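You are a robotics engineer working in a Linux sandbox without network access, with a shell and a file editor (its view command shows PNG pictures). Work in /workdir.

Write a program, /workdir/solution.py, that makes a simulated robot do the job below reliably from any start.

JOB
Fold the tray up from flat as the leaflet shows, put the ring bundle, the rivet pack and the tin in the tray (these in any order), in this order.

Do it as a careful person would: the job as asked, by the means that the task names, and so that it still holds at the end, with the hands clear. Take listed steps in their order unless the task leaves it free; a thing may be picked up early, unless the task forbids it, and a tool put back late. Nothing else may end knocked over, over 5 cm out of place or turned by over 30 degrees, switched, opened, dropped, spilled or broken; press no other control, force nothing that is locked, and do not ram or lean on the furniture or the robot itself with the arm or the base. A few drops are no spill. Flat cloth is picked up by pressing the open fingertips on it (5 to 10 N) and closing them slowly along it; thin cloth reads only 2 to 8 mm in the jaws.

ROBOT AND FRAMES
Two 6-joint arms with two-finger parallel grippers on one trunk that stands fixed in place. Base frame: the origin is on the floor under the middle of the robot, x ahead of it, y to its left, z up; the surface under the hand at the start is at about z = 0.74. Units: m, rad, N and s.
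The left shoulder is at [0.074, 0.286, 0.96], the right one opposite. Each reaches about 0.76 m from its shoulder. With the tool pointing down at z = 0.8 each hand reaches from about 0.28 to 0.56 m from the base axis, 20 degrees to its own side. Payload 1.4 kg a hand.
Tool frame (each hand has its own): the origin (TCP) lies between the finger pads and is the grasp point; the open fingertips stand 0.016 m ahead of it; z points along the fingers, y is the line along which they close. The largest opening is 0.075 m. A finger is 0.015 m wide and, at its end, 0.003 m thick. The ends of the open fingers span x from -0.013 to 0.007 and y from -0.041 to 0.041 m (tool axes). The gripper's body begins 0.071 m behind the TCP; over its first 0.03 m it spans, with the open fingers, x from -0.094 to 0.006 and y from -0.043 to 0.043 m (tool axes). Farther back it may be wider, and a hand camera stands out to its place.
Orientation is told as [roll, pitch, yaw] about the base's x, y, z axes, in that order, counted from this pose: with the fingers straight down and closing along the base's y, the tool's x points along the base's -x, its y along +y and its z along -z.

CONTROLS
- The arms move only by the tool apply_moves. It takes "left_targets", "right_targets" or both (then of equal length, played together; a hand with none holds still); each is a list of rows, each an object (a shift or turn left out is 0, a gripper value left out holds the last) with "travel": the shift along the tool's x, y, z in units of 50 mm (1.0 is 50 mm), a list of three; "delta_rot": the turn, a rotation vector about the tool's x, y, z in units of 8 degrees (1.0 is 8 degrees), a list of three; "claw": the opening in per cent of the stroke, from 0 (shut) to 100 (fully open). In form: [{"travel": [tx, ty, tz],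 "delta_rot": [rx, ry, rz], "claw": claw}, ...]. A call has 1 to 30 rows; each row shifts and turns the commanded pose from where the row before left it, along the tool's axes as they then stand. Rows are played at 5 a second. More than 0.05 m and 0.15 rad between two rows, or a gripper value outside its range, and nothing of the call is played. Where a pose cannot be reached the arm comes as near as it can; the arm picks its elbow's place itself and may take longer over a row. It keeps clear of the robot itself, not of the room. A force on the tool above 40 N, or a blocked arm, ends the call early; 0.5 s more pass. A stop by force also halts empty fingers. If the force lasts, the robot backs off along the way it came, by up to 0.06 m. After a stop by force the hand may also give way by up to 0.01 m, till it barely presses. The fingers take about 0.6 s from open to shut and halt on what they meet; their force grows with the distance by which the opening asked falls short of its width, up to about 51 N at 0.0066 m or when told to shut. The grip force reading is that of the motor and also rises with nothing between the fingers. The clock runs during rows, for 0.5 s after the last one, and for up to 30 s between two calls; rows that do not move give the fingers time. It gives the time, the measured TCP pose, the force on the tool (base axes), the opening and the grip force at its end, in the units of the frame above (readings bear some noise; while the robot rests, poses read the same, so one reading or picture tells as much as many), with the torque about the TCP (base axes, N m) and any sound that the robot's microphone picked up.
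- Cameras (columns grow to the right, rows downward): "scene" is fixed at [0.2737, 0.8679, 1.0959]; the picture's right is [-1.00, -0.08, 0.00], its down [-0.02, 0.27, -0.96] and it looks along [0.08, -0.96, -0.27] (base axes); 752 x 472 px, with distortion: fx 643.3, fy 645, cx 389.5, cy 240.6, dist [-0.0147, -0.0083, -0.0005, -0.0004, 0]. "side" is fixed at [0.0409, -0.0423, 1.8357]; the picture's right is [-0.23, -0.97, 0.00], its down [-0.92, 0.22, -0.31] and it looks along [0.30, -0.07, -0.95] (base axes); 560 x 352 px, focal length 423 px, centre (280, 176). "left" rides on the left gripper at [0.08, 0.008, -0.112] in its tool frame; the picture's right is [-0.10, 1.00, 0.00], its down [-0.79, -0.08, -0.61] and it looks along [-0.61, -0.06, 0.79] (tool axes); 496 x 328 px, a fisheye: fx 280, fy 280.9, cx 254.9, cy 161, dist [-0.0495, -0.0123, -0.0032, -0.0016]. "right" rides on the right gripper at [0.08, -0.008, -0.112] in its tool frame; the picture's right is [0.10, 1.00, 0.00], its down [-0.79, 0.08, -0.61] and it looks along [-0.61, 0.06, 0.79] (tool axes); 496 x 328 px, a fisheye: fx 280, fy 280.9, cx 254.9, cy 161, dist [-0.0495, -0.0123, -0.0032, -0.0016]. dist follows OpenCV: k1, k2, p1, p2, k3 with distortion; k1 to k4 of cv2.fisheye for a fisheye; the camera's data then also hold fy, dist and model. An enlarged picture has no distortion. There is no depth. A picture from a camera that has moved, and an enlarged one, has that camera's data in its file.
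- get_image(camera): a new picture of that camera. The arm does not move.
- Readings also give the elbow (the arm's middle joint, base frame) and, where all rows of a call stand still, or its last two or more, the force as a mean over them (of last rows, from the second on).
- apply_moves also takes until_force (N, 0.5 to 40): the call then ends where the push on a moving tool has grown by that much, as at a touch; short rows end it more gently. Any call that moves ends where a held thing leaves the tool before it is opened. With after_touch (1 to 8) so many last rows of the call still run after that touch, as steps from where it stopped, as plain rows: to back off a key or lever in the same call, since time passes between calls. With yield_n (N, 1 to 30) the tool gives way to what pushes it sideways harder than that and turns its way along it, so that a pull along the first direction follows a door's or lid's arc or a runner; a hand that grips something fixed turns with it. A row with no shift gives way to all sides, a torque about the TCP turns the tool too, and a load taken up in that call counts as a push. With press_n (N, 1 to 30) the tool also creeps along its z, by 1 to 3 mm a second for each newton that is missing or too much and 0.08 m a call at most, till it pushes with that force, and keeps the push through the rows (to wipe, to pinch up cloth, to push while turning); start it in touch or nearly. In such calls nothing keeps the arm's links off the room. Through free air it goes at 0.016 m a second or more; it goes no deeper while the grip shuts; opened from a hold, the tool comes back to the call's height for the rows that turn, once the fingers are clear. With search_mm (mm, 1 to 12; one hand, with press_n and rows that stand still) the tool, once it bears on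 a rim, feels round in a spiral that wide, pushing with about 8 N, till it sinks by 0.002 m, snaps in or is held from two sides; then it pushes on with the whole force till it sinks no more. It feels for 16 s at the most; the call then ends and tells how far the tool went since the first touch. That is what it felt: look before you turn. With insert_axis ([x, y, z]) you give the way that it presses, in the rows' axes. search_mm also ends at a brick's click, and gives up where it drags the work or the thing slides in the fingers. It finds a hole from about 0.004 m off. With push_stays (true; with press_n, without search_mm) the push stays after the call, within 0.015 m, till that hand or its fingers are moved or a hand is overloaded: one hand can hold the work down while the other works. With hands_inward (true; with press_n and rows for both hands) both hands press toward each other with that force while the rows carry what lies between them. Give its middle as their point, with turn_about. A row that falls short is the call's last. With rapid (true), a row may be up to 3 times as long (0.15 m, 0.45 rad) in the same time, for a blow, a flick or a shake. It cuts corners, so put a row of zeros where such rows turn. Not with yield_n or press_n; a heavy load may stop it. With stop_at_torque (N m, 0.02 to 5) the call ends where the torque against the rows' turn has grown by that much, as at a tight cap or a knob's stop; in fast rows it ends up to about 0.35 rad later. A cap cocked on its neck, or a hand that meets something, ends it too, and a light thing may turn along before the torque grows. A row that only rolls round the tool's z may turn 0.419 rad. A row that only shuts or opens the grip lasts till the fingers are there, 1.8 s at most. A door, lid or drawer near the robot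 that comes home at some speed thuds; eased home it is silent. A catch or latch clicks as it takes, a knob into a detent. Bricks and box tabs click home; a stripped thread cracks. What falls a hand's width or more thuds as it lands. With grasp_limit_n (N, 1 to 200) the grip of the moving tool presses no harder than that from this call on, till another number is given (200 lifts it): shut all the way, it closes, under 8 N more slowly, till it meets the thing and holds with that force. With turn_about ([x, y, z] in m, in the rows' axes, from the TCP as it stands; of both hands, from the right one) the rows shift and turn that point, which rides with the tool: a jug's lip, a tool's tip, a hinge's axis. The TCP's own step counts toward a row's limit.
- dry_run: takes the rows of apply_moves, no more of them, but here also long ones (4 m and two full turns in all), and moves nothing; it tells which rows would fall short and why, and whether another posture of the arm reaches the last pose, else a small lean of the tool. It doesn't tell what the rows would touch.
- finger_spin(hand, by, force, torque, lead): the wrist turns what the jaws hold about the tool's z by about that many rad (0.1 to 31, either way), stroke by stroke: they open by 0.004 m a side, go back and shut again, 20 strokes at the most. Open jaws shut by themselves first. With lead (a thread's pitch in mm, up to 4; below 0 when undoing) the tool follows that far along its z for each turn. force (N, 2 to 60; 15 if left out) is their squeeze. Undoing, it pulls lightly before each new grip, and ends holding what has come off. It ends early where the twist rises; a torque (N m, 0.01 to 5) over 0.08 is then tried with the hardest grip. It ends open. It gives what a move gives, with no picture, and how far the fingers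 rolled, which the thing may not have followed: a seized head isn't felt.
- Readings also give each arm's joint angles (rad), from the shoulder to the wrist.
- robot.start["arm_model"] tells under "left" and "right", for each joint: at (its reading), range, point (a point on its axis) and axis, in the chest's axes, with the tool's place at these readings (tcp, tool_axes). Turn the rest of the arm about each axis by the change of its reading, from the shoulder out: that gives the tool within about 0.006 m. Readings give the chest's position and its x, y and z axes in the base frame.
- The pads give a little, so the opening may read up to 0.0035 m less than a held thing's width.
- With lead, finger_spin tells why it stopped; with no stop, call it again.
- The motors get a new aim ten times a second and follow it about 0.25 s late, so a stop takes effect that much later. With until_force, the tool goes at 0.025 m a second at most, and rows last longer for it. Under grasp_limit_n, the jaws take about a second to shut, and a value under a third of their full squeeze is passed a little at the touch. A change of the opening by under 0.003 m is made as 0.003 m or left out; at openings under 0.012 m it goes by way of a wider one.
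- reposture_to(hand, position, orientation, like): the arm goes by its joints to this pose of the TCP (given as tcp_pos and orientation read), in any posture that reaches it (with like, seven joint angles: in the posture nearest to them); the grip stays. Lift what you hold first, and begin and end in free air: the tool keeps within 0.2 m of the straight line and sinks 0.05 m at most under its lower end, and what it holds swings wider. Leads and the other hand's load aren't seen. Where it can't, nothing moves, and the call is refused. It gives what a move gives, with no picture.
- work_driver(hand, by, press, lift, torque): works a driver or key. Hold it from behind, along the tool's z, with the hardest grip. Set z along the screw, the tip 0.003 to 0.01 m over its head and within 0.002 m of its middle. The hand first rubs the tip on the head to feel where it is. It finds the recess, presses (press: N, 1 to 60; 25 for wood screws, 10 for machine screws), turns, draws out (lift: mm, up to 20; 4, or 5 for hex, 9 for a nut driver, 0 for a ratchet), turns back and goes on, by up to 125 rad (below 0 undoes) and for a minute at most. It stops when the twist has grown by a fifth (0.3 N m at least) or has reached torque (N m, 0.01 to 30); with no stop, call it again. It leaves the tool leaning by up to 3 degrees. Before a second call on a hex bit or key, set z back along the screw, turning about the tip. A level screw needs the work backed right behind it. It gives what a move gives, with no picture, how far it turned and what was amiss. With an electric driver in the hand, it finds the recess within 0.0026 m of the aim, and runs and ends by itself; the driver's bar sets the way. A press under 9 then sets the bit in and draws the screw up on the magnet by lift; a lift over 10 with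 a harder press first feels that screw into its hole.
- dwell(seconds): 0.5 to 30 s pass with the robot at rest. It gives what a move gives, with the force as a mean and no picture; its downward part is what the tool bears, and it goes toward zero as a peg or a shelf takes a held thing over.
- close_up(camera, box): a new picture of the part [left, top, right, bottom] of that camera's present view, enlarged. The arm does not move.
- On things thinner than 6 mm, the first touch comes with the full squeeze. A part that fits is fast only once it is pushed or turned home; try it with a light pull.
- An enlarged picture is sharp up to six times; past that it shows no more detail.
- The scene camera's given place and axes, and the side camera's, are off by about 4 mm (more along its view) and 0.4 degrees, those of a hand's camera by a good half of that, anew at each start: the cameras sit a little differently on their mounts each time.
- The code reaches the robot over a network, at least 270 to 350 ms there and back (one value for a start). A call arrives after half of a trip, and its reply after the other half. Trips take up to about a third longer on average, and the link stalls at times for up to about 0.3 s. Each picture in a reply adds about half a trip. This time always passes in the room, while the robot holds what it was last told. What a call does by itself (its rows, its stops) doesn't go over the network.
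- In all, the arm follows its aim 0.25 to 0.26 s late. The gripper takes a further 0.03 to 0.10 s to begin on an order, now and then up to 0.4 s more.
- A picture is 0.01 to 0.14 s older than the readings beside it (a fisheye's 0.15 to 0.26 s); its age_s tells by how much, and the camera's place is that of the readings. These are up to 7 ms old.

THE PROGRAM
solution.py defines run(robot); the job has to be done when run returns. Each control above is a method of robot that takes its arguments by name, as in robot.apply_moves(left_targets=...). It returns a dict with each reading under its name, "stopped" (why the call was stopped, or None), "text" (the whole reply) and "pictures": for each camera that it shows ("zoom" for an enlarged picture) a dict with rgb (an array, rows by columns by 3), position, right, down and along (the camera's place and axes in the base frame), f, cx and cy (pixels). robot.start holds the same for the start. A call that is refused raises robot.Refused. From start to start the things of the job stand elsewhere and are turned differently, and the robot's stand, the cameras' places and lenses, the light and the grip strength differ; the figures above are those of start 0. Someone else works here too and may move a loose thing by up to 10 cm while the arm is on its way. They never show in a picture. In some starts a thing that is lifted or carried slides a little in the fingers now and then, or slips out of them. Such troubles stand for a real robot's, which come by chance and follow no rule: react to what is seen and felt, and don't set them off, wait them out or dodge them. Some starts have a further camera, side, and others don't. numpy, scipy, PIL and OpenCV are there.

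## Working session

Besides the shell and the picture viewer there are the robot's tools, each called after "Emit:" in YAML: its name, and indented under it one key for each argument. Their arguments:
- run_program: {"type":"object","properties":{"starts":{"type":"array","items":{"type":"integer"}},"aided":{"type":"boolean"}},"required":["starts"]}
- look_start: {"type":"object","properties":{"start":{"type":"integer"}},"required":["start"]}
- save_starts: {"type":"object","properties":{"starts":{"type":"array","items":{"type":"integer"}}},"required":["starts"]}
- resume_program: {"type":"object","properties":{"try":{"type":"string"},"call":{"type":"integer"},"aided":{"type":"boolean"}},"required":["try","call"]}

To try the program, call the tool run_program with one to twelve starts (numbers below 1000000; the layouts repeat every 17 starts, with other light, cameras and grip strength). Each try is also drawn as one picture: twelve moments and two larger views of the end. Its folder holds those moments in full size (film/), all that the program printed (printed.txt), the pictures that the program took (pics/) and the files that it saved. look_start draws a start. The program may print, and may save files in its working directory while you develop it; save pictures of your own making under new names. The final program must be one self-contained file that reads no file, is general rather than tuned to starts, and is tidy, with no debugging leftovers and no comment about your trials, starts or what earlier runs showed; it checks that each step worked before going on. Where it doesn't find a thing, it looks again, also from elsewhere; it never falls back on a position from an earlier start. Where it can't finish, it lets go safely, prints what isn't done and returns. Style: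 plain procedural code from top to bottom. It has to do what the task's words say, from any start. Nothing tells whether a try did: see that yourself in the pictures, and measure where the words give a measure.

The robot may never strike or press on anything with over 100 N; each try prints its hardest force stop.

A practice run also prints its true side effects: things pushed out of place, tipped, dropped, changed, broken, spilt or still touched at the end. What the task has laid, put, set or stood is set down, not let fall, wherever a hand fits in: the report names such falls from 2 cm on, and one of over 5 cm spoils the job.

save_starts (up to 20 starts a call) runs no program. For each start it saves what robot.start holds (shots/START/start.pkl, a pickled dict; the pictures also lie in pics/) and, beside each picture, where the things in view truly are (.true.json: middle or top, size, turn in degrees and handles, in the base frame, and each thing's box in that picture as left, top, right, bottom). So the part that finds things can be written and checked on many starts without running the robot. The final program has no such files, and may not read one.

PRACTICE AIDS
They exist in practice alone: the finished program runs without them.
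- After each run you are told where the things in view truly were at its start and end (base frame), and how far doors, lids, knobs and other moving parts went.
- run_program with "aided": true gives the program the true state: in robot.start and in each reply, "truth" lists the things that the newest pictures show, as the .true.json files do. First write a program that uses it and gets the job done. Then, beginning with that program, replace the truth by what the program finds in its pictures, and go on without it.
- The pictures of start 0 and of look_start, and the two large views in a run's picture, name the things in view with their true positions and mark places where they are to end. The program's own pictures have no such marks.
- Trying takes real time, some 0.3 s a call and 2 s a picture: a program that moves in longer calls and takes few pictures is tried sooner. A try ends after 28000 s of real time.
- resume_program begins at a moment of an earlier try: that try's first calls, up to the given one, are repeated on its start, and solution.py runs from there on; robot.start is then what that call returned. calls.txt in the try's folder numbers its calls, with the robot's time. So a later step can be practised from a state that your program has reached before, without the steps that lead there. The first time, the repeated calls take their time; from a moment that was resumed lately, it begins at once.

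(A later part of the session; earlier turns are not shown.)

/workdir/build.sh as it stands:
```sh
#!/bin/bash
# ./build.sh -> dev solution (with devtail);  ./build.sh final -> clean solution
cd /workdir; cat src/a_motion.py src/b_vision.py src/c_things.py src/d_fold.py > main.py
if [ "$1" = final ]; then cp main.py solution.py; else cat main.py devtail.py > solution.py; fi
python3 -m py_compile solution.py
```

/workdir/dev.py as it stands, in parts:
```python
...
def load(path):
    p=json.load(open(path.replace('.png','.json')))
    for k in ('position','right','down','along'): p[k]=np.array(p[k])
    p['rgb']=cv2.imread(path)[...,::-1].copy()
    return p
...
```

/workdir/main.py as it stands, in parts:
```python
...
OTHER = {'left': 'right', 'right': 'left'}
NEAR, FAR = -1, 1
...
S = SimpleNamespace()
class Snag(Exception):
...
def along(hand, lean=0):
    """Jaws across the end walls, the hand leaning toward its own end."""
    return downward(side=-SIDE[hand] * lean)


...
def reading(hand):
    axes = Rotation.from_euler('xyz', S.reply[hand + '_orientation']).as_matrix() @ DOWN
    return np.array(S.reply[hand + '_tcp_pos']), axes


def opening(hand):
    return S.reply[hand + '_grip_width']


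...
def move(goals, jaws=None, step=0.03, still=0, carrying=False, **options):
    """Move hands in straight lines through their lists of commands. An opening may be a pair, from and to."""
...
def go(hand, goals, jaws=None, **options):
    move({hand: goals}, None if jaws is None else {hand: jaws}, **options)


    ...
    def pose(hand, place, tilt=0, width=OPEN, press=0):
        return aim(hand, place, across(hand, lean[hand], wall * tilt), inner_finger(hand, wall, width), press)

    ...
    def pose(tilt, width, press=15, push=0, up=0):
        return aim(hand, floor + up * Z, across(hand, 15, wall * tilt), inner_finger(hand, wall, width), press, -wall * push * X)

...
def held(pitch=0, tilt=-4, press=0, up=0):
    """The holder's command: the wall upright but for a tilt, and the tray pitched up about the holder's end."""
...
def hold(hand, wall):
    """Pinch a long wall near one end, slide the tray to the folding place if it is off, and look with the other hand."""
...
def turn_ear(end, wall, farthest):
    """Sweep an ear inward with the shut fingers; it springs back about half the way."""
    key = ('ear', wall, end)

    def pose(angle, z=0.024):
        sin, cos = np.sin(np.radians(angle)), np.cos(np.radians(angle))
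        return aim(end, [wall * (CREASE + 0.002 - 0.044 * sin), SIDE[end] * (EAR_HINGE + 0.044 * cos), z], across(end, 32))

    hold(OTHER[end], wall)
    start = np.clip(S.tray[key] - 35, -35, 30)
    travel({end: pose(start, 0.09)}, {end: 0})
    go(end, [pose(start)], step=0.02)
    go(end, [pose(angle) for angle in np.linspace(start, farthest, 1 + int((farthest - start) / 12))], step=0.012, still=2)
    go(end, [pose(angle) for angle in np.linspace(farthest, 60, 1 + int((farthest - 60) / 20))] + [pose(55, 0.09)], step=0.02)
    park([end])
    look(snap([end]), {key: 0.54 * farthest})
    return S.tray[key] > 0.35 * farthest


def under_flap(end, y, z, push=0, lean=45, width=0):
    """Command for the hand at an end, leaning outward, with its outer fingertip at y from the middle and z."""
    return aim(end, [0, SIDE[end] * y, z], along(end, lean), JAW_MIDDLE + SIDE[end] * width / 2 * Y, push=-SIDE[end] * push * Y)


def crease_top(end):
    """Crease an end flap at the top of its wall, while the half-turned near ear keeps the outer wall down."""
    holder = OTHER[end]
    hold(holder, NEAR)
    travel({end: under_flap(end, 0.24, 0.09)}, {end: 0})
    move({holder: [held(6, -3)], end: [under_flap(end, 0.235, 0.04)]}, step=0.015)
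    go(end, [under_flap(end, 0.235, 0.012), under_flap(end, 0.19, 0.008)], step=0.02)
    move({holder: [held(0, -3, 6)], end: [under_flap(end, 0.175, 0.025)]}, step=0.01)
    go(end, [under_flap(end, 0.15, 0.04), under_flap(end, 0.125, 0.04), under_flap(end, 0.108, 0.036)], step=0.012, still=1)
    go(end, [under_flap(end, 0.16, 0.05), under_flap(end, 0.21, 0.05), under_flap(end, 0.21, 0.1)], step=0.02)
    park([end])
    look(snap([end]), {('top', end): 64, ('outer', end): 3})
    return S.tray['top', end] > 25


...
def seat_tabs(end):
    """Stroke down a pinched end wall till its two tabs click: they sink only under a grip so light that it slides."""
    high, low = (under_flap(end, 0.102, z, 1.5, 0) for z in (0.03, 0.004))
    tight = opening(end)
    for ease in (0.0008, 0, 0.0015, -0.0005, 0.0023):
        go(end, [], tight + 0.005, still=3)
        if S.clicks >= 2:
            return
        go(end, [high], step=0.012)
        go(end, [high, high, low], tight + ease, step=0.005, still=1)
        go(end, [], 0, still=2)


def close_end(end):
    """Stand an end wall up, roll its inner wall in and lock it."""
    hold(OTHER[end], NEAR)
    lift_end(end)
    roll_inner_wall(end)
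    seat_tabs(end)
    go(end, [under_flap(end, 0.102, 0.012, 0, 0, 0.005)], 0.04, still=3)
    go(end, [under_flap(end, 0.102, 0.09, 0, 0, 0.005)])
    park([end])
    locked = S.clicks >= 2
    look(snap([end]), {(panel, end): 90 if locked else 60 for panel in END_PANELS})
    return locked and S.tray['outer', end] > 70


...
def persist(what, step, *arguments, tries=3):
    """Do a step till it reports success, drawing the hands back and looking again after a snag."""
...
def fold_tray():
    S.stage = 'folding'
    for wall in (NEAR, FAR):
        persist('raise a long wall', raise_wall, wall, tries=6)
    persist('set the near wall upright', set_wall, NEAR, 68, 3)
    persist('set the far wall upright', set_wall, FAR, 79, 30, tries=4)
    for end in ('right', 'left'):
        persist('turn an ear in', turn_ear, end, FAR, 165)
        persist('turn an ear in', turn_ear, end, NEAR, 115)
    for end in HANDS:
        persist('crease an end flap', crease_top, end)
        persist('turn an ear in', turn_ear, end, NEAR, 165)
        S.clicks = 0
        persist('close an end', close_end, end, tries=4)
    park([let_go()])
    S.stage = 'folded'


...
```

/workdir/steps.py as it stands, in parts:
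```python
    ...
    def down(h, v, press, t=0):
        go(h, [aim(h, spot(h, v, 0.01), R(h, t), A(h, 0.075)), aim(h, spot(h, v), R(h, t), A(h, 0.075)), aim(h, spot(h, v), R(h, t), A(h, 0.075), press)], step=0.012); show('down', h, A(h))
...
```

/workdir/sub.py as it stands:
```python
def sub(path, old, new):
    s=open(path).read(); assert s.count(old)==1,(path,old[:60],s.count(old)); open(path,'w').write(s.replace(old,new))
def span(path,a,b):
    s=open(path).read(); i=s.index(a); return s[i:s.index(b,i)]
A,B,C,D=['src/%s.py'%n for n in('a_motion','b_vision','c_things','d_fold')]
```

```bash
cd /workdir; python3 - <<'E'
import pickle,numpy as np
res=pickle.load(open('pics/new.pkl','rb'))
for kind in ('real','fake'):
    rows=[]
    for r in res:
        m=r['moved']
        if r['kind']==kind and len(m)==2:
            (t,o)=m.values(); rows.append((t[1],o[1],None if t[2] is None else round(t[2])))
    print(kind,sorted(rows,key=lambda x:x[0]+x[1]))
print(sorted([tuple(v[1] for v in r['moved'].values()) for r in res if r['kind']=='fake' and len(r['moved'])==3]))
print([(r['d'],r['moved']) for r in res if r['kind']=='real' and len(r['moved'])==3 and list(r['moved'].values())[0][0]==60])
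E
```

```text
real [(20, 0, 19), (16, 5, 16), (41, 15, 65), (43, 14, 66), (42, 15, 67), (45, 12, 66), (41, 16, 68), (47, 12, 66), (48, 11, 62), (50, 10, 68), (53, 8, 70), (64, -1, 59), (63, 2, 64), (63, 2, 62), (66, 1, 62), (65, 2, 58), (66, 2, 62), (65, 3, 66), (65, 3, 66), (67, 1, 63), (65, 3, 66), (65, 3, 63), (65, 3, 66), (64, 4, 66), (65, 4, 66), (65, 4, 64), (65, 4, 66), (66, 3, 63), (69, 0, 65), (67, 2, 65), (68, 1, 65), (70, 0, 66), (68, 2, 68), (69, 1, 65), (69, 1, 66), (66, 4, 68), (69, 1, 65), (66, 4, 67), (69, 2, 66), (71, 0, 67), (70, 1, 66), (71, 0, 67), (67, 4, 64), (72, 0, 67), (70, 2, 65), (71, 2, 69)]
fake [(-11, 3, 0), (-10, 3, -3), (-10, 3, -1), (-10, 3, 0), (-10, 3, 0), (-11, 4, 0), (-11, 4, -2), (-10, 3, -2), (-11, 4, -1), (-9, 3, -2), (-11, 5, -1), (-10, 4, -1), (-8, 2, -1), (-12, 6, -2), (-10, 4, -1), (-8, 2, -1), (-10, 4, -1), (-10, 4, -1), (-9, 3, -2), (-11, 5, -1), (-9, 4, -1), (-8, 3, 0), (-11, 6, -1), (-11, 6, -1), (-11, 6, -1), (-9, 4, -2), (-10, 5, -2), (-10, 5, -1), (-9, 4, -1), (-11, 6, -2), (-11, 6, -1), (-8, 3, -1), (-11, 7, -1), (-10, 6, -2), (-10, 6, -2), (-10, 6, -1), (-10, 6, -1), (-10, 6, -2), (-9, 6, -1), (-8, 5, -1), (-6, 4, -2), (-6, 4, -2), (-4, 4, -1), (1, -1, 0), (2, -1, -2), (4, 2, -2)]
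[(1, 93, 62), (1, 101, 55), (2, 62, 6), (2, 67, 1), (2, 67, 2), (2, 81, 75), (2, 94, 64), (2, 100, 56), (4, 91, 71), (5, 91, 71), (8, -6, 69), (8, 6, 56), (8, 6, 57), (8, 6, 58), (8, 7, 56), (8, 7, 59), (8, 10, 59), (9, 5, 55), (9, 6, 56), (10, 5, 47), (11, -7, 58), (12, -3, 59), (13, -8, 54), (14, -7, 53), (14, -7, 53), (14, -7, 54), (14, -7, 54), (14, 10, 36), (14, 14, 31), (14, 19, 36), (15, -8, 51), (15, -7, 52), (15, -7, 53), (15, -6, 51), (16, -7, 49), (16, -7, 50), (16, 17, 23), (16, 19, 20), (16, 19, 23), (17, -9, 51), (17, -8, 47), (17, -7, 49), (17, -7, 49), (18, 19, 18), (84, 60, 60), (84, 60, 60), (84, 60, 60)]
[('runs/055_start11', {'OL': (60, 84, 89.5), 'TL': (60, 60, 84.7), 'IL': (60, 60, 94.5)}), ('runs/055_start8', {'OL': (60, 84, 89.6), 'TL': (60, 60, 73.5), 'IL': (60, 60, 104.9)}), ('runs/061_start254', {'OL': (60, 84, 89.6), 'TL': (60, 60, 73.2), 'IL': (60, 60, 105.3)})]
```

```bash
cd /workdir; grep -h 'turn_ear:1242' runs/061_*/log.txt | grep -o ' e[0-9]* ' | sort | uniq -c | sort -k2.2n | tr '\n' ' '; python3 - <<'E'
from sub import *
sub(D,'''    go(end, [pose(angle) for angle in np.linspace(start, farthest, 1 + int((farthest - start) / 12))], step=0.012, still=2)
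''','''    go(end, [pose(angle) for angle in np.linspace(start, farthest, 1 + int((farthest - start) / 12))], step=0.012, still=2)
    swept = np.linalg.norm(reading(end)[0] - S.command[end][0]) < 0.02
''')
sub(D,"    return S.tray[key] > 0.35 * farthest\n","    return swept and S.tray[key] > 0.35 * farthest\n")
sub(D,'''    """Crease an end flap at the top of its wall, while the half-turned near ear keeps the outer wall down."""
''','''    """Crease an end flap at the top of its wall, while the half-turned near ear keeps the outer wall down.

    The fingertip goes round the crease in a wide arc: close to the crease it would only shove the tray along.
    """
''')
sub(D,'''    move({holder: [held(0, -3, 6)], end: [under_flap(end, 0.175, 0.025)]}, step=0.01)
    go(end, [under_flap(end, 0.15, 0.04), under_flap(end, 0.125, 0.04), under_flap(end, 0.108, 0.036)], step=0.012, still=1)
''','''    move({holder: [held(0, -3, 6)], end: [under_flap(end, 0.18, 0.027)]}, step=0.01)
    go(end, [under_flap(end, *point) for point in ((0.167, 0.044), (0.146, 0.047), (0.125, 0.042), (0.108, 0.036))],
       step=0.012, still=1)
''')
sub(D,"    return S.tray['top', end] > 25\n","    return S.tray['outer', end] + S.tray['top', end] > 40\n")
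sub(D,'''    tight = opening(end)
    for ease in (0.0008, 0, 0.0015, -0.0005, 0.0023):
        go(end''','''    for ease in (0.0008, 0, 0.0015, -0.0005, 0.0023):
        tight = opening(end)
        go(end''')
sub(D,'''    """Stand an end wall up, roll its inner wall in and lock it."""
    hold(OTHER[end], NEAR)
''','''    """Turn the near ear out of an end wall's way, stand the wall up, roll its inner wall in and lock it."""
    if S.tray['outer', end] < 28 and not turn_ear(end, NEAR, 165):
        return False
    hold(OTHER[end], NEAR)
''')
sub(D,'''        persist('turn an ear in', turn_ear, end, NEAR, 165)
        S.clicks = 0
''','''        S.clicks = 0
''')
E
./build.sh; sed -n '/^def seat_tabs/,/^# ----/p' main.py
```

```text
      3  e8        4  e2        7  e7       10  e6       13  e5       15  e3       18  e4  def seat_tabs(end):
    """Stroke down a pinched end wall till its two tabs click: they sink only under a grip so light that it slides."""
    high, low = (under_flap(end, 0.102, z, 1.5, 0) for z in (0.03, 0.004))
    for ease in (0.0008, 0, 0.0015, -0.0005, 0.0023):
        tight = opening(end)
        go(end, [], tight + 0.005, still=3)
        if S.clicks >= 2:
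            return
        go(end, [high], step=0.012)
        go(end, [high, high, low], tight + ease, step=0.005, still=1)
        go(end, [], 0, still=2)


def close_end(end):
    """Turn the near ear out of an end wall's way, stand the wall up, roll its inner wall in and lock it."""
    if S.tray['outer', end] < 28 and not turn_ear(end, NEAR, 165):
        return False
    hold(OTHER[end], NEAR)
    lift_end(end)
    roll_inner_wall(end)
    seat_tabs(end)
    go(end, [under_flap(end, 0.102, 0.012, 0, 0, 0.005)], 0.04, still=3)
    go(end, [under_flap(end, 0.102, 0.09, 0, 0, 0.005)])
    park([end])
    locked = S.clicks >= 2
    look(snap([end]), {(panel, end): 90 if locked else 60 for panel in END_PANELS})
    return locked and S.tray['outer', end] > 70


# ---------------------------------------------------------------- the job
```

Emit:
run_program:
  starts: [210,244,261,306,308,310,311,314,315,317,318,319]
  aided: true

```text
start 210: the program ran to its end; ended at 719 s after 323 calls; force stops 0; side effects: none; picture: runs/062_start210/film.png
truly, at the start (base frame, m): tray middle [0.487, 0.17, 0.741], turned -127.0 degrees; ring bundle middle [0.364, 0.379, 0.761], turned 74.0 degrees; tray inside top [0.49, 0.168, 0.742], turned -127.0 degrees; rivet pack middle [0.401, -0.166, 0.756], turned -155.0 degrees; tin middle [0.365, -0.28, 0.756], turned 141.0 degrees; tray right front ear middle [0.337, 0.124, 0.741], turned to 0.0 degrees (shut 90.0, open 0.0); tray front wall middle [0.413, 0.226, 0.741], turned to 0.0 degrees (shut 90.0, open 0.0); tray right inner wall middle [0.376, 0.025, 0.741], turned to 0.0 degrees (shut 90.0, open 0.0); tray right outer wall middle [0.41, 0.069, 0.741], turned to 0.0 degrees (shut 90.0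, open 0.0); tray right wall top middle [0.392, 0.047, 0.741], turned to 0.0 degrees (shut 90.0, open 0.0); tray left front ear middle [0.492, 0.327, 0.741], turned to 0.0 degrees (shut 90.0, open 0.0); tray right back ear middle [0.481, 0.014, 0.741], turned to 0.0 degrees (shut 90.0, open 0.0); tray back wall middle [0.56, 0.115, 0.741], turned to 0.0 degrees (shut 90.0, open 0.0); tray left outer wall middle [0.564, 0.271, 0.741], turned to 0.0 degrees (shut 90.0, open 0.0); tray left wall top middle [0.581, 0.294, 0.741], turned to 0.0 degrees (shut 90.0, open 0.0); tray left inner wall middle [0.598, 0.316, 0.741], turned to 0.0 degrees (shut 90.0, open 0.0)
truly, at the end (base frame, m): tray middle [0.398, -0.012, 0.741], turned -92.0 degrees; ring bundle middle [0.398, 0.042, 0.763], turned -3.0 degrees; tray inside top [0.402, -0.012, 0.742], turned -92.0 degrees; rivet pack middle [0.396, -0.063, 0.758], turned 177.0 degrees; tin middle [0.399, -0.014, 0.758], turned -158.0 degrees; tray right wall top middle [0.394, -0.11, 0.793], turned to 88.3 degrees (shut 90.0, open 0.0); tray left wall top middle [0.403, 0.087, 0.793], turned to 89.7 degrees (shut 90.0, open 0.0); tray right front ear middle [0.357, -0.109, 0.765], turned to 89.6 degrees (shut 90.0, open 0.0); tray left front ear middle [0.366, 0.088, 0.765], turned to 89.6 degrees (shut 90.0, open 0.0); tray right outer wall middle [0.394, -0.113, 0.767], turned to 89.5 degrees (shut 90.0, open 0.0); tray left outer wall middle [0.403, 0.089, 0.767], turned to 89.5 degrees (shut 90.0, open 0.0); tray right inner wall middle [0.394, -0.108, 0.767], turned to 90.9 degrees (shut 90.0, open 0.0); tray left inner wall middle [0.403, 0.084, 0.767], turned to 90.1 degrees (shut 90.0, open 0.0); tray right back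 ear middle [0.431, -0.112, 0.766], turned to 89.6 degrees (shut 90.0, open 0.0); tray left back ear middle [0.44, 0.085, 0.766], turned to 89.6 degrees (shut 90.0, open 0.0); tray front wall middle [0.332, -0.009, 0.767], turned to 90.1 degrees (shut 90.0, open 0.0)
truly, parts that move: tray right front ear turns from 90 (shut) to 0 (open) degrees: 0 at the start, -11.1 to 169.5 on the way, 89.6 at the end; tray front wall turns from 90 (shut) to 0 (open) degrees: 0 at the start, 0 to 143.1 on the way, 90.1 at the end; tray right inner wall turns from 90 (shut) to 0 (open) degrees: 0 at the start, 0 to 98.8 on the way, 90.9 at the end; tray right outer wall turns from 90 (shut) to 0 (open) degrees: 0 at the start, 0 to 90.5 on the way, 89.5 at the end; tray right wall top turns from 90 (shut) to 0 (open) degrees: 0 at the start, 0 to 123 on the way, 88.3 at the end; tray left front ear turns from 90 (shut) to 0 (open) degrees: 0 at the start, -11.1 to 168.5 on the way, 89.6 at the end; tray right back ear turns from 90 (shut) to 0 (open) degrees: 0 at the start, -4 to 170.1 on the way, 89.6 at the end; tray back wall turns from 90 (shut) to 0 (open) degrees: 0 at the start, 0 to 139.5 on the way, 89.3 at the end
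The tray is folded and the three things are in it.

start 244: the program ran to its end; ended at 733 s after 312 calls; force stops 0; side effects: none; picture: runs/062_start244/film.png
truly, at the start (base frame, m): tray middle [0.487, 0.17, 0.741], turned -127.0 degrees; ring bundle middle [0.364, 0.379, 0.761], turned 74.0 degrees; tray inside top [0.49, 0.168, 0.742], turned -127.0 degrees; rivet pack middle [0.401, -0.166, 0.756], turned -155.0 degrees; tin middle [0.365, -0.28, 0.756], turned 141.0 degrees; tray front wall middle [0.413, 0.226, 0.741], turned to 0.0 degrees (shut 90.0, open 0.0); tray right front ear middle [0.337, 0.124, 0.741], turned to 0.0 degrees (shut 90.0, open 0.0); tray right inner wall middle [0.376, 0.025, 0.741], turned to 0.0 degrees (shut 90.0, open 0.0); tray right wall top middle [0.392, 0.047, 0.741], turned to 0.0 degrees (shut 90.0, open 0.0); tray right outer wall middle [0.41, 0.069, 0.741], turned to 0.0 degrees (shut 90.0, open 0.0); tray left front ear middle [0.492, 0.327, 0.741], turned to 0.0 degrees (shut 90.0, open 0.0); tray right back ear middle [0.481, 0.014, 0.741], turned to 0.0 degrees (shut 90.0, open 0.0); tray left outer wall middle [0.564, 0.271, 0.741], turned to 0.0 degrees (shut 90.0, open 0.0); tray back wall middle [0.56, 0.115, 0.741], turned to 0.0 degrees (shut 90.0, open 0.0); tray left wall top middle [0.581, 0.294, 0.741], turned to 0.0 degrees (shut 90.0, open 0.0); tray left inner wall middle [0.598, 0.316, 0.741], turned to 0.0 degrees (shut 90.0, open 0.0)
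truly, at the end (base frame, m): tray middle [0.394, -0.01, 0.741], turned -94.0 degrees; ring bundle middle [0.397, 0.045, 0.763], turned -6.0 degrees; tray inside top [0.398, -0.011, 0.742], turned -94.0 degrees; rivet pack middle [0.389, -0.06, 0.758], turned 176.0 degrees; tin middle [0.393, -0.01, 0.758], turned -162.0 degrees; tray right wall top middle [0.387, -0.109, 0.793], turned to 88.8 degrees (shut 90.0, open 0.0); tray left wall top middle [0.401, 0.088, 0.793], turned to 88.4 degrees (shut 90.0, open 0.0); tray left front ear middle [0.365, 0.091, 0.765], turned to 89.6 degrees (shut 90.0, open 0.0); tray right front ear middle [0.35, -0.106, 0.765], turned to 89.6 degrees (shut 90.0, open 0.0); tray right outer wall middle [0.387, -0.111, 0.767], turned to 89.5 degrees (shut 90.0, open 0.0); tray left outer wall middle [0.401, 0.09, 0.767], turned to 89.5 degrees (shut 90.0, open 0.0); tray right inner wall middle [0.387, -0.106, 0.767], turned to 90.4 degrees (shut 90.0, open 0.0); tray left inner wall middle [0.401, 0.085, 0.767], turned to 90.8 degrees (shut 90.0, open 0.0); tray right back ear middle [0.424, -0.112, 0.766], turned to 89.6 degrees (shut 90.0, open 0.0); tray left back ear middle [0.438, 0.085, 0.766], turned to 89.6 degrees (shut 90.0, open 0.0); tray front wall middle [0.328, -0.006, 0.767], turned to 90.2 degrees (shut 90.0, open 0.0)
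truly, parts that move: tray front wall turns from 90 (shut) to 0 (open) degrees: 0 at the start, 0 to 150 on the way, 90.2 at the end; tray right front ear turns from 90 (shut) to 0 (open) degrees: 0 at the start, -27.7 to 168.5 on the way, 89.6 at the end; tray right inner wall turns from 90 (shut) to 0 (open) degrees: 0 at the start, 0 to 105.7 on the way, 90.4 at the end; tray right wall top turns from 90 (shut) to 0 (open) degrees: 0 at the start, 0 to 130.5 on the way, 88.8 at the end; tray right outer wall turns from 90 (shut) to 0 (open) degrees: 0 at the start, -0.5 to 90.5 on the way, 89.5 at the end; tray left front ear turns from 90 (shut) to 0 (open) degrees: 0 at the start, -27.7 to 168 on the way, 89.6 at the end; tray right back ear turns from 90 (shut) to 0 (open) degrees: 0 at the start, -8 to 170.2 on the way, 89.6 at the end; tray left outer wall turns from 90 (shut) to 0 (open) degrees: 0 at the start, 0 to 90.5 on the way, 89.5 at the end
The tray is folded and the three things are in it.

start 261: the program ran to its end; ended at 786 s after 342 calls; force stops 0; side effects: none; picture: runs/062_start261/film.png
truly, at the start (base frame, m): tray middle [0.487, 0.17, 0.741], turned -127.0 degrees; ring bundle middle [0.364, 0.379, 0.761], turned 74.0 degrees; tray inside top [0.49, 0.168, 0.742], turned -127.0 degrees; rivet pack middle [0.401, -0.166, 0.756], turned -155.0 degrees; tin middle [0.365, -0.28, 0.756], turned 141.0 degrees; tray right inner wall middle [0.376, 0.025, 0.741], turned to 0.0 degrees (shut 90.0, open 0.0); tray front wall middle [0.413, 0.226, 0.741], turned to 0.0 degrees (shut 90.0, open 0.0); tray right front ear middle [0.337, 0.124, 0.741], turned to 0.0 degrees (shut 90.0, open 0.0); tray right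 wall top middle [0.392, 0.047, 0.741], turned to 0.0 degrees (shut 90.0, open 0.0); tray right outer wall middle [0.41, 0.069, 0.741], turned to 0.0 degrees (shut 90.0, open 0.0); tray right back ear middle [0.481, 0.014, 0.741], turned to 0.0 degrees (shut 90.0, open 0.0); tray left front ear middle [0.492, 0.327, 0.741], turned to 0.0 degrees (shut 90.0, open 0.0); tray left outer wall middle [0.564, 0.271, 0.741], turned to 0.0 degrees (shut 90.0, open 0.0); tray back wall middle [0.56, 0.115, 0.741], turned to 0.0 degrees (shut 90.0, open 0.0); tray left wall top middle [0.581, 0.294, 0.741], turned to 0.0 degrees (shut 90.0, open 0.0); tray left inner wall middle [0.598, 0.316, 0.741], turned to 0.0 degrees (shut 90.0, open 0.0)
truly, at the end (base frame, m): tray middle [0.395, -0.012, 0.741], turned -92.0 degrees; ring bundle middle [0.395, 0.044, 0.763], turned -4.0 degrees; tray inside top [0.399, -0.012, 0.742], turned -92.0 degrees; rivet pack middle [0.395, -0.062, 0.758], turned 175.0 degrees; tin middle [0.396, -0.011, 0.758], turned -161.0 degrees; tray right wall top middle [0.391, -0.111, 0.793], turned to 88.2 degrees (shut 90.0, open 0.0); tray left wall top middle [0.399, 0.087, 0.793], turned to 88.4 degrees (shut 90.0, open 0.0); tray right front ear middle [0.354, -0.109, 0.766], turned to 89.6 degrees (shut 90.0, open 0.0); tray left front ear middle [0.362, 0.088, 0.766], turned to 89.6 degrees (shut 90.0, open 0.0); tray right outer wall middle [0.391, -0.113, 0.767], turned to 89.5 degrees (shut 90.0, open 0.0); tray left outer wall middle [0.399, 0.089, 0.767], turned to 89.5 degrees (shut 90.0, open 0.0); tray right inner wall middle [0.391, -0.108, 0.767], turned to 92.3 degrees (shut 90.0, open 0.0); tray left inner wall middle [0.399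, 0.084, 0.767], turned to 91.8 degrees (shut 90.0, open 0.0); tray right back ear middle [0.428, -0.112, 0.766], turned to 89.6 degrees (shut 90.0, open 0.0); tray left back ear middle [0.436, 0.085, 0.766], turned to 89.6 degrees (shut 90.0, open 0.0); tray front wall middle [0.329, -0.009, 0.767], turned to 89.9 degrees (shut 90.0, open 0.0)
truly, parts that move: tray right inner wall turns from 90 (shut) to 0 (open) degrees: 0 at the start, 0 to 107.5 on the way, 92.3 at the end; tray front wall turns from 90 (shut) to 0 (open) degrees: 0 at the start, 0 to 154.5 on the way, 89.9 at the end; tray right front ear turns from 90 (shut) to 0 (open) degrees: 0 at the start, -31.1 to 170 on the way, 89.6 at the end; tray right wall top turns from 90 (shut) to 0 (open) degrees: 0 at the start, 0 to 133 on the way, 88.2 at the end; tray right outer wall turns from 90 (shut) to 0 (open) degrees: 0 at the start, 0 to 90.5 on the way, 89.5 at the end; tray right back ear turns from 90 (shut) to 0 (open) degrees: 0 at the start, -4.7 to 169.4 on the way, 89.6 at the end; tray left front ear turns from 90 (shut) to 0 (open) degrees: 0 at the start, -31.1 to 168.7 on the way, 89.6 at the end; tray left outer wall turns from 90 (shut) to 0 (open) degrees: 0 at the start, -0.2 to 90.5 on the way, 89.5 at the end
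Trouble as I set the tin aside: the tin is not in the jaws
The tray is folded and the three things are in it.

start 306: the program ran to its end; ended at 719 s after 307 calls; force stops 0; side effects: none; picture: runs/062_start306/film.png
truly, at the start (base frame, m): tray middle [0.313, -0.029, 0.741], turned 92.0 degrees; ring bundle middle [0.479, 0.303, 0.761], turned 171.0 degrees; tray inside top [0.309, -0.029, 0.742], turned 92.0 degrees; rivet pack middle [0.542, -0.419, 0.756], turned 128.0 degrees; tin middle [0.258, -0.441, 0.756], turned -117.0 degrees; tray right outer wall middle [0.308, 0.098, 0.741], turned to 0.0 degrees (shut 90.0, open 0.0); tray right back ear middle [0.218, 0.096, 0.741], turned to 0.0 degrees (shut 90.0, open 0.0); tray back wall middle [0.221, -0.032, 0.741], turned to 0.0 degrees (shut 90.0, open 0.0); tray right wall top middle [0.307, 0.126, 0.741], turned to 0.0 degrees (shut 90.0, open 0.0); tray right inner wall middle [0.306, 0.154, 0.741], turned to 0.0 degrees (shut 90.0, open 0.0); tray right front ear middle [0.399, 0.102, 0.741], turned to 0.0 degrees (shut 90.0, open 0.0); tray front wall middle [0.405, -0.026, 0.741], turned to 0.0 degrees (shut 90.0, open 0.0); tray left inner wall middle [0.319, -0.212, 0.741], turned to 0.0 degrees (shut 90.0, open 0.0); tray left outer wall middle [0.317, -0.156, 0.741], turned to 0.0 degrees (shut 90.0, open 0.0); tray left wall top middle [0.318, -0.184, 0.741], turned to 0.0 degrees (shut 90.0, open 0.0); tray left back ear middle [0.226, -0.16, 0.741], turned to 0.0 degrees (shut 90.0, open 0.0)
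truly, at the end (base frame, m): tray middle [0.392, -0.001, 0.741], turned 93.0 degrees; ring bundle middle [0.389, 0.055, 0.763], turned -176.0 degrees; tray inside top [0.388, -0.001, 0.742], turned 93.0 degrees; rivet pack middle [0.393, -0.05, 0.758], turned -177.0 degrees; tin middle [0.39, 0.003, 0.758], turned -54.0 degrees; tray left wall top middle [0.397, -0.099, 0.793], turned to 88.3 degrees (shut 90.0, open 0.0); tray right wall top middle [0.388, 0.098, 0.793], turned to 88.2 degrees (shut 90.0, open 0.0); tray left back ear middle [0.36, -0.101, 0.766], turned to 89.6 degrees (shut 90.0, open 0.0); tray right back ear middle [0.351, 0.096, 0.766], turned to 89.6 degrees (shut 90.0, open 0.0); tray right outer wall middle [0.388, 0.1, 0.767], turned to 89.5 degrees (shut 90.0, open 0.0); tray left outer wall middle [0.397, -0.101, 0.767], turned to 89.5 degrees (shut 90.0, open 0.0); tray left inner wall middle [0.396, -0.097, 0.767], turned to 92.1 degrees (shut 90.0, open 0.0); tray right inner wall middle [0.388, 0.096, 0.767], turned to 92.0 degrees (shut 90.0, open 0.0); touch-up pen middle [0.315, 0.612, 0.817], turned -90.0 degrees; tray right front ear middle [0.425, 0.1, 0.766], turned to 89.6 degrees (shut 90.0, open 0.0); tray left front ear middle [0.433, -0.097, 0.766], turned to 89.6 degrees (shut 90.0, open 0.0)
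truly, parts that move: tray right outer wall turns from 90 (shut) to 0 (open) degrees: 0 at the start, 0 to 90.5 on the way, 89.5 at the end; tray right back ear turns from 90 (shut) to 0 (open) degrees: 0 at the start, -21.1 to 168.2 on the way, 89.6 at the end; tray back wall turns from 90 (shut) to 0 (open) degrees: 0 at the start, 0 to 146.8 on the way, 89.4 at the end; tray right wall top turns from 90 (shut) to 0 (open) degrees: 0 at the start, 0 to 126.6 on the way, 88.2 at the end; tray right inner wall turns from 90 (shut) to 0 (open) degrees: 0 at the start, 0 to 107.7 on the way, 92 at the end; tray right front ear turns from 90 (shut) to 0 (open) degrees: 0 at the start, -6.7 to 170.4 on the way, 89.6 at the end; tray front wall turns from 90 (shut) to 0 (open) degrees: 0 at the start, 0 to 140.8 on the way, 89.4 at the end; tray left inner wall turns from 90 (shut) to 0 (open) degrees: 0 at the start, 0 to 106.7 on the way, 92.1 at the end
The tray is folded and the three things are in it.

start 308: the program ran to its end; ended at 684 s after 305 calls; force stops 0; side effects: none; picture: runs/062_start308/film.png
truly, at the start (base frame, m): tray middle [0.419, 0.021, 0.741], turned -122.0 degrees; ring bundle middle [0.502, 0.291, 0.761], turned -29.0 degrees; tray inside top [0.422, 0.019, 0.742], turned -122.0 degrees; rivet pack middle [0.312, -0.336, 0.756], turned -124.0 degrees; tin middle [0.56, -0.231, 0.756], turned -125.0 degrees; tray right inner wall middle [0.323, -0.135, 0.741], turned to 0.0 degrees (shut 90.0, open 0.0); tray right wall top middle [0.338, -0.111, 0.741], turned to 0.0 degrees (shut 90.0, open 0.0); tray right back ear middle [0.429, -0.135, 0.741], turned to 0.0 degrees (shut 90.0, open 0.0); tray right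 outer wall middle [0.353, -0.087, 0.741], turned to 0.0 degrees (shut 90.0, open 0.0); tray right front ear middle [0.275, -0.04, 0.741], turned to 0.0 degrees (shut 90.0, open 0.0); touch-up pen middle [0.415, 0.612, 0.817], turned -90.0 degrees; tray back wall middle [0.497, -0.027, 0.741], turned to 0.0 degrees (shut 90.0, open 0.0); pen holder middle [0.416, 0.645, 0.773], turned -90.0 degrees; tray front wall middle [0.34, 0.069, 0.741], turned to 0.0 degrees (shut 90.0, open 0.0); tray left front ear middle [0.408, 0.177, 0.741], turned to 0.0 degrees (shut 90.0, open 0.0); tray left outer wall middle [0.485, 0.129, 0.741], turned to 0.0 degrees (shut 90.0, open 0.0)
truly, at the end (base frame, m): tray middle [0.387, -0.01, 0.741], turned -91.0 degrees; ring bundle middle [0.385, 0.045, 0.763], turned -2.0 degrees; tray inside top [0.391, -0.01, 0.742], turned -91.0 degrees; rivet pack middle [0.383, -0.059, 0.758], turned 179.0 degrees; tin middle [0.385, -0.006, 0.758], turned -65.0 degrees; tray right wall top middle [0.385, -0.109, 0.793], turned to 88.8 degrees (shut 90.0, open 0.0); tray right front ear middle [0.348, -0.108, 0.765], turned to 89.6 degrees (shut 90.0, open 0.0); tray right outer wall middle [0.385, -0.111, 0.767], turned to 89.5 degrees (shut 90.0, open 0.0); tray right inner wall middle [0.385, -0.107, 0.767], turned to 91.6 degrees (shut 90.0, open 0.0); tray left wall top middle [0.388, 0.088, 0.793], turned to 89.6 degrees (shut 90.0, open 0.0); tray left front ear middle [0.352, 0.089, 0.765], turned to 89.6 degrees (shut 90.0, open 0.0); tray right back ear middle [0.422, -0.11, 0.766], turned to 89.6 degrees (shut 90.0, open 0.0); tray left outer wall middle [0.388, 0.091, 0.767], turned to 89.5 degrees (shut 90.0, open 0.0); tray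 left inner wall middle [0.388, 0.085, 0.767], turned to 89.7 degrees (shut 90.0, open 0.0); touch-up pen middle [0.415, 0.612, 0.817], turned -90.0 degrees; tray left back ear middle [0.425, 0.088, 0.766], turned to 89.6 degrees (shut 90.0, open 0.0)
truly, parts that move: tray right inner wall turns from 90 (shut) to 0 (open) degrees: 0 at the start, 0 to 107.4 on the way, 91.6 at the end; tray right wall top turns from 90 (shut) to 0 (open) degrees: 0 at the start, 0 to 128.1 on the way, 88.8 at the end; tray right back ear turns from 90 (shut) to 0 (open) degrees: 0 at the start, -9.9 to 169.1 on the way, 89.6 at the end; tray right outer wall turns from 90 (shut) to 0 (open) degrees: 0 at the start, 0 to 90.5 on the way, 89.5 at the end; tray right front ear turns from 90 (shut) to 0 (open) degrees: 0 at the start, -11.5 to 168.3 on the way, 89.6 at the end; tray back wall turns from 90 (shut) to 0 (open) degrees: 0 at the start, 0 to 142.4 on the way, 89.4 at the end; tray front wall turns from 90 (shut) to 0 (open) degrees: 0 at the start, 0 to 143.3 on the way, 90.4 at the end; tray left front ear turns from 90 (shut) to 0 (open) degrees: 0 at the start, -11.5 to 170.4 on the way, 89.6 at the end
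The tray is folded and the three things are in it.

start 310: the program ran to its end; ended at 807 s after 360 calls; force stops 0; side effects: none; picture: runs/062_start310/film.png
truly, at the start (base frame, m): tray middle [0.308, -0.041, 0.741], turned -42.0 degrees; ring bundle middle [0.453, 0.22, 0.761], turned 24.0 degrees; tray inside top [0.311, -0.038, 0.742], turned -42.0 degrees; rivet pack middle [0.262, -0.243, 0.756], turned -176.0 degrees; tin middle [0.445, -0.281, 0.756], turned -51.0 degrees; tray right front ear middle [0.343, -0.194, 0.741], turned to 0.0 degrees (shut 90.0, open 0.0); tray left back ear middle [0.273, 0.111, 0.741], turned to 0.0 degrees (shut 90.0, open 0.0); tray left outer wall middle [0.213, 0.043, 0.741], turned to 0.0 degrees (shut 90.0, open 0.0); tray left wall top middle [0.192, 0.062, 0.741], turned to 0.0 degrees (shut 90.0, open 0.0); tray right outer wall middle [0.403, -0.126, 0.741], turned to 0.0 degrees (shut 90.0, open 0.0); tray right wall top middle [0.424, -0.145, 0.741], turned to 0.0 degrees (shut 90.0, open 0.0); tray back wall middle [0.369, 0.027, 0.741], turned to 0.0 degrees (shut 90.0, open 0.0); tray left inner wall middle [0.171, 0.08, 0.741], turned to 0.0 degrees (shut 90.0, open 0.0); tray right inner wall middle [0.445, -0.163, 0.741], turned to 0.0 degrees (shut 90.0, open 0.0); tray front wall middle [0.247, -0.11, 0.741], turned to 0.0 degrees (shut 90.0, open 0.0); tray left front ear middle [0.152, -0.024, 0.741], turned to 0.0 degrees (shut 90.0, open 0.0)
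truly, at the end (base frame, m): tray middle [0.404, 0.005, 0.741], turned -86.0 degrees; ring bundle middle [0.398, 0.061, 0.763], turned 4.0 degrees; tray inside top [0.408, 0.005, 0.742], turned -86.0 degrees; rivet pack middle [0.406, -0.047, 0.758], turned -176.0 degrees; tin middle [0.404, 0.006, 0.758], turned 15.0 degrees; tray left wall top middle [0.397, 0.103, 0.793], turned to 88.5 degrees (shut 90.0, open 0.0); tray left outer wall middle [0.397, 0.106, 0.767], turned to 89.5 degrees (shut 90.0, open 0.0); tray right wall top middle [0.41, -0.094, 0.793], turned to 89.0 degrees (shut 90.0, open 0.0); tray right front ear middle [0.373, -0.096, 0.766], turned to 89.6 degrees (shut 90.0, open 0.0); tray left inner wall middle [0.397, 0.101, 0.767], turned to 91.7 degrees (shut 90.0, open 0.0); tray right outer wall middle [0.41, -0.096, 0.767], turned to 89.5 degrees (shut 90.0, open 0.0); tray left back ear middle [0.434, 0.106, 0.766], turned to 89.6 degrees (shut 90.0, open 0.0); tray right inner wall middle [0.41, -0.091, 0.767], turned to 90.2 degrees (shut 90.0, open 0.0); tray right back ear middle [0.447, -0.091, 0.766], turned to 89.6 degrees (shut 90.0, open 0.0); touch-up pen middle [0.315, 0.662, 0.817], turned -90.0 degrees; tray front wall middle [0.338, 0.001, 0.767], turned to 89.7 degrees (shut 90.0, open 0.0)
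truly, parts that move: tray right front ear turns from 90 (shut) to 0 (open) degrees: 0 at the start, -15 to 168.2 on the way, 89.6 at the end; tray left back ear turns from 90 (shut) to 0 (open) degrees: 0 at the start, -6.9 to 169.7 on the way, 89.6 at the end; tray left outer wall turns from 90 (shut) to 0 (open) degrees: 0 at the start, -0.1 to 90.5 on the way, 89.5 at the end; tray left wall top turns from 90 (shut) to 0 (open) degrees: 0 at the start, 0 to 130.7 on the way, 88.5 at the end; tray right outer wall turns from 90 (shut) to 0 (open) degrees: 0 at the start, 0 to 90.5 on the way, 89.5 at the end; tray right wall top turns from 90 (shut) to 0 (open) degrees: 0 at the start, 0 to 130.9 on the way, 89 at the end; tray back wall turns from 90 (shut) to 0 (open) degrees: 0 at the start, 0 to 141 on the way, 89.4 at the end; tray left inner wall turns from 90 (shut) to 0 (open) degrees: 0 at the start, 0 to 105 on the way, 91.7 at the end
The tray is folded and the three things are in it.

start 311: the program ran to its end; ended at 707 s after 309 calls; force stops 0; side effects: none; picture: runs/062_start311/film.png
truly, at the start (base frame, m): tray middle [0.311, 0.003, 0.741], turned -117.0 degrees; ring bundle middle [0.533, 0.25, 0.761], turned -6.0 degrees; tray inside top [0.315, 0.001, 0.742], turned -117.0 degrees; rivet pack middle [0.279, -0.281, 0.756], turned -117.0 degrees; tin middle [0.37, -0.338, 0.756], turned -13.0 degrees; tray front wall middle [0.229, 0.046, 0.741], turned to 0.0 degrees (shut 90.0, open 0.0); tray left front ear middle [0.29, 0.158, 0.741], turned to 0.0 degrees (shut 90.0, open 0.0); tray left outer wall middle [0.37, 0.116, 0.741], turned to 0.0 degrees (shut 90.0, open 0.0); tray right back ear middle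 [0.333, -0.152, 0.741], turned to 0.0 degrees (shut 90.0, open 0.0); tray left wall top middle [0.383, 0.141, 0.741], turned to 0.0 degrees (shut 90.0, open 0.0); tray right front ear middle [0.172, -0.068, 0.741], turned to 0.0 degrees (shut 90.0, open 0.0); tray back wall middle [0.393, -0.039, 0.741], turned to -0.0 degrees (shut 90.0, open 0.0); tray right outer wall middle [0.253, -0.11, 0.741], turned to 0.0 degrees (shut 90.0, open 0.0); tray right inner wall middle [0.227, -0.159, 0.741], turned to 0.0 degrees (shut 90.0, open 0.0); tray right wall top middle [0.239, -0.135, 0.741], turned to 0.0 degrees (shut 90.0, open 0.0); tray left inner wall middle [0.396, 0.166, 0.741], turned to 0.0 degrees (shut 90.0, open 0.0)
truly, at the end (base frame, m): tray middle [0.375, -0.005, 0.741], turned -93.0 degrees; ring bundle middle [0.377, 0.05, 0.763], turned -4.0 degrees; tray inside top [0.379, -0.006, 0.742], turned -93.0 degrees; rivet pack middle [0.369, -0.054, 0.758], turned 177.0 degrees; tin middle [0.372, 0.003, 0.758], turned 44.0 degrees; tray right wall top middle [0.369, -0.104, 0.793], turned to 88.1 degrees (shut 90.0, open 0.0); tray left wall top middle [0.38, 0.093, 0.793], turned to 88.2 degrees (shut 90.0, open 0.0); tray right front ear middle [0.333, -0.102, 0.765], turned to 89.6 degrees (shut 90.0, open 0.0); tray left front ear middle [0.343, 0.095, 0.765], turned to 89.6 degrees (shut 90.0, open 0.0); tray right outer wall middle [0.369, -0.106, 0.767], turned to 89.5 degrees (shut 90.0, open 0.0); tray right inner wall middle [0.369, -0.102, 0.767], turned to 92.3 degrees (shut 90.0, open 0.0); tray left outer wall middle [0.38, 0.095, 0.767], turned to 89.5 degrees (shut 90.0, open 0.0); tray left inner wall middle [0.38, 0.091, 0.767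], turned to 92.0 degrees (shut 90.0, open 0.0); tray right back ear middle [0.406, -0.106, 0.766], turned to 89.6 degrees (shut 90.0, open 0.0); tray left back ear middle [0.417, 0.091, 0.766], turned to 89.6 degrees (shut 90.0, open 0.0); touch-up pen middle [0.315, 0.662, 0.817], turned -90.0 degrees
truly, parts that move: tray front wall turns from 90 (shut) to 0 (open) degrees: 0 at the start, 0 to 152.9 on the way, 90 at the end; tray left front ear turns from 90 (shut) to 0 (open) degrees: 0 at the start, -32.3 to 170.1 on the way, 89.6 at the end; tray left outer wall turns from 90 (shut) to 0 (open) degrees: 0 at the start, -0.5 to 90.5 on the way, 89.5 at the end; tray right back ear turns from 90 (shut) to 0 (open) degrees: 0 at the start, -10.3 to 169.7 on the way, 89.6 at the end; tray left wall top turns from 90 (shut) to 0 (open) degrees: 0 at the start, 0 to 127.8 on the way, 88.2 at the end; tray right front ear turns from 90 (shut) to 0 (open) degrees: 0 at the start, -32.2 to 169.1 on the way, 89.6 at the end; tray back wall turns from 90 (shut) to 0 (open) degrees: -0 at the start, -0 to 142.7 on the way, 89.4 at the end; tray right outer wall turns from 90 (shut) to 0 (open) degrees: 0 at the start, 0 to 90.5 on the way, 89.5 at the end
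The tray is folded and the three things are in it.

start 314: the program ran to its end; ended at 715 s after 313 calls; force stops 0; side effects: none; picture: runs/062_start314/film.png
truly, at the start (base frame, m): tray middle [0.48, -0.013, 0.741], turned 110.0 degrees; ring bundle middle [0.528, 0.342, 0.761], turned 106.0 degrees; tray inside top [0.476, -0.014, 0.742], turned 110.0 degrees; rivet pack middle [0.379, -0.35, 0.756], turned -60.0 degrees; tin middle [0.631, -0.267, 0.756], turned 141.0 degrees; tray right back ear middle [0.352, 0.077, 0.741], turned to 0.0 degrees (shut 90.0, open 0.0); tray right wall top middle [0.428, 0.133, 0.741], turned to 0.0 degrees (shut 90.0, open 0.0); tray right inner wall middle [0.418, 0.16, 0.741], turned to 0.0 degrees (shut 90.0, open 0.0); tray left back ear middle [0.438, -0.164, 0.741], turned to 0.0 degrees (shut 90.0, open 0.0); tray right outer wall middle [0.437, 0.107, 0.741], turned to 0.0 degrees (shut 90.0, open 0.0); tray back wall middle [0.393, -0.044, 0.741], turned to 0.0 degrees (shut 90.0, open 0.0); tray right front ear middle [0.522, 0.138, 0.741], turned to 0.0 degrees (shut 90.0, open 0.0); tray left outer wall middle [0.523, -0.132, 0.741], turned to 0.0 degrees (shut 90.0, open 0.0); tray left wall top middle [0.532, -0.159, 0.741], turned to 0.0 degrees (shut 90.0, open 0.0); tray left inner wall middle [0.542, -0.185, 0.741], turned to 0.0 degrees (shut 90.0, open 0.0); tray front wall middle [0.567, 0.018, 0.741], turned to 0.0 degrees (shut 90.0, open 0.0)
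truly, at the end (base frame, m): tray middle [0.438, -0.005, 0.741], turned 92.0 degrees; ring bundle middle [0.435, 0.049, 0.763], turned -176.0 degrees; tray inside top [0.434, -0.005, 0.742], turned 92.0 degrees; rivet pack middle [0.439, -0.054, 0.758], turned 2.0 degrees; tin middle [0.441, 0.007, 0.758], turned -157.0 degrees; tray right wall top middle [0.435, 0.094, 0.793], turned to 89.5 degrees (shut 90.0, open 0.0); tray right back ear middle [0.398, 0.093, 0.765], turned to 89.6 degrees (shut 90.0, open 0.0); tray left back ear middle [0.405, -0.104, 0.765], turned to 89.6 degrees (shut 90.0, open 0.0); tray left wall top middle [0.441, -0.103, 0.793], turned to 88.4 degrees (shut 90.0, open 0.0); tray right outer wall middle [0.435, 0.096, 0.767], turned to 89.5 degrees (shut 90.0, open 0.0); tray right inner wall middle [0.435, 0.092, 0.767], turned to 90.8 degrees (shut 90.0, open 0.0); tray left outer wall middle [0.441, -0.106, 0.767], turned to 89.5 degrees (shut 90.0, open 0.0); tray left inner wall middle [0.441, -0.101, 0.767], turned to 90.8 degrees (shut 90.0, open 0.0); tray right front ear middle [0.472, 0.095, 0.766], turned to 89.6 degrees (shut 90.0, open 0.0); tray left front ear middle [0.478, -0.102, 0.766], turned to 89.6 degrees (shut 90.0, open 0.0); tray back wall middle [0.372, -0.007, 0.767], turned to 90.1 degrees (shut 90.0, open 0.0)
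truly, parts that move: tray right back ear turns from 90 (shut) to 0 (open) degrees: 0 at the start, -27.9 to 168 on the way, 89.6 at the end; tray right wall top turns from 90 (shut) to 0 (open) degrees: 0 at the start, 0 to 126.5 on the way, 89.5 at the end; tray right inner wall turns from 90 (shut) to 0 (open) degrees: 0 at the start, 0 to 107.6 on the way, 90.8 at the end; tray left back ear turns from 90 (shut) to 0 (open) degrees: 0 at the start, -27.9 to 167.9 on the way, 89.6 at the end; tray right outer wall turns from 90 (shut) to 0 (open) degrees: 0 at the start, 0 to 90.5 on the way, 89.5 at the end; tray back wall turns from 90 (shut) to 0 (open) degrees: 0 at the start, 0 to 150.3 on the way, 90.1 at the end; tray right front ear turns from 90 (shut) to 0 (open) degrees: 0 at the start, -13.6 to 169.7 on the way, 89.6 at the end; tray left outer wall turns from 90 (shut) to 0 (open) degrees: 0 at the start, 0 to 90.5 on the way, 89.5 at the end
The tray is folded and the three things are in it.

start 315: the program ran to its end; ended at 733 s after 327 calls; force stops 1, the hardest at 40 N; side effects: none; picture: runs/062_start315/film.png
truly, at the start (base frame, m): tray middle [0.387, 0.049, 0.741], turned -114.0 degrees; ring bundle middle [0.23, 0.241, 0.761], turned 176.0 degrees; tray inside top [0.391, 0.048, 0.742], turned -114.0 degrees; rivet pack middle [0.498, -0.154, 0.756], turned -112.0 degrees; tin middle [0.339, -0.24, 0.756], turned 1.0 degrees; tray right inner wall middle [0.311, -0.117, 0.741], turned to 0.0 degrees (shut 90.0, open 0.0); tray right wall top middle [0.323, -0.092, 0.741], turned to 0.0 degrees (shut 90.0, open 0.0); tray right outer wall middle [0.334, -0.066, 0.741], turned to 0.0 degrees (shut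 90.0, open 0.0); tray right back ear middle [0.417, -0.104, 0.741], turned to 0.0 degrees (shut 90.0, open 0.0); tray right front ear middle [0.252, -0.029, 0.741], turned to 0.0 degrees (shut 90.0, open 0.0); tray front wall middle [0.303, 0.088, 0.741], turned to 0.0 degrees (shut 90.0, open 0.0); tray left front ear middle [0.358, 0.203, 0.741], turned to 0.0 degrees (shut 90.0, open 0.0); tray left outer wall middle [0.44, 0.165, 0.741], turned to 0.0 degrees (shut 90.0, open 0.0); tray back wall middle [0.471, 0.011, 0.741], turned to 0.0 degrees (shut 90.0, open 0.0); tray left wall top middle [0.451, 0.191, 0.741], turned to 0.0 degrees (shut 90.0, open 0.0); tray left inner wall middle [0.463, 0.216, 0.741], turned to 0.0 degrees (shut 90.0, open 0.0)
truly, at the end (base frame, m): tray middle [0.399, 0.012, 0.741], turned -87.0 degrees; ring bundle middle [0.395, 0.064, 0.763], turned -176.0 degrees; tray inside top [0.403, 0.012, 0.742], turned -87.0 degrees; rivet pack middle [0.402, -0.038, 0.758], turned -177.0 degrees; tin middle [0.397, 0.013, 0.758], turned 61.0 degrees; tray right wall top middle [0.405, -0.087, 0.793], turned to 88.6 degrees (shut 90.0, open 0.0); tray right front ear middle [0.368, -0.089, 0.766], turned to 89.6 degrees (shut 90.0, open 0.0); tray right outer wall middle [0.406, -0.089, 0.767], turned to 89.5 degrees (shut 90.0, open 0.0); tray left wall top middle [0.394, 0.11, 0.793], turned to 88.4 degrees (shut 90.0, open 0.0); tray right inner wall middle [0.405, -0.084, 0.767], turned to 90.6 degrees (shut 90.0, open 0.0); tray left front ear middle [0.357, 0.108, 0.766], turned to 89.6 degrees (shut 90.0, open 0.0); tray left outer wall middle [0.393, 0.113, 0.767], turned to 89.5 degrees (shut 90.0, open 0.0); tray right back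 ear middle [0.442, -0.084, 0.766], turned to 89.6 degrees (shut 90.0, open 0.0); tray left inner wall middle [0.394, 0.108, 0.767], turned to 90.8 degrees (shut 90.0, open 0.0); tray left back ear middle [0.43, 0.113, 0.766], turned to 89.6 degrees (shut 90.0, open 0.0); tray front wall middle [0.333, 0.008, 0.767], turned to 89.3 degrees (shut 90.0, open 0.0)
truly, parts that move: tray right inner wall turns from 90 (shut) to 0 (open) degrees: 0 at the start, 0 to 101.9 on the way, 90.6 at the end; tray right wall top turns from 90 (shut) to 0 (open) degrees: 0 at the start, 0 to 132.8 on the way, 88.6 at the end; tray right outer wall turns from 90 (shut) to 0 (open) degrees: 0 at the start, 0 to 90.5 on the way, 89.5 at the end; tray right back ear turns from 90 (shut) to 0 (open) degrees: 0 at the start, -22.6 to 168.1 on the way, 89.6 at the end; tray right front ear turns from 90 (shut) to 0 (open) degrees: 0 at the start, -6.9 to 172 on the way, 89.6 at the end; tray front wall turns from 90 (shut) to 0 (open) degrees: 0 at the start, 0 to 141 on the way, 89.3 at the end; tray left front ear turns from 90 (shut) to 0 (open) degrees: 0 at the start, -6.9 to 168 on the way, 89.6 at the end; tray left outer wall turns from 90 (shut) to 0 (open) degrees: 0 at the start, -0.6 to 90.5 on the way, 89.5 at the end
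Trouble as I raise a long wall: stopped in row 3 (left hand): the force on the tool passed its limit at 40 N (the readings are from after the stop); the commanded pose is now the measured one
The tray is folded and the three things are in it.

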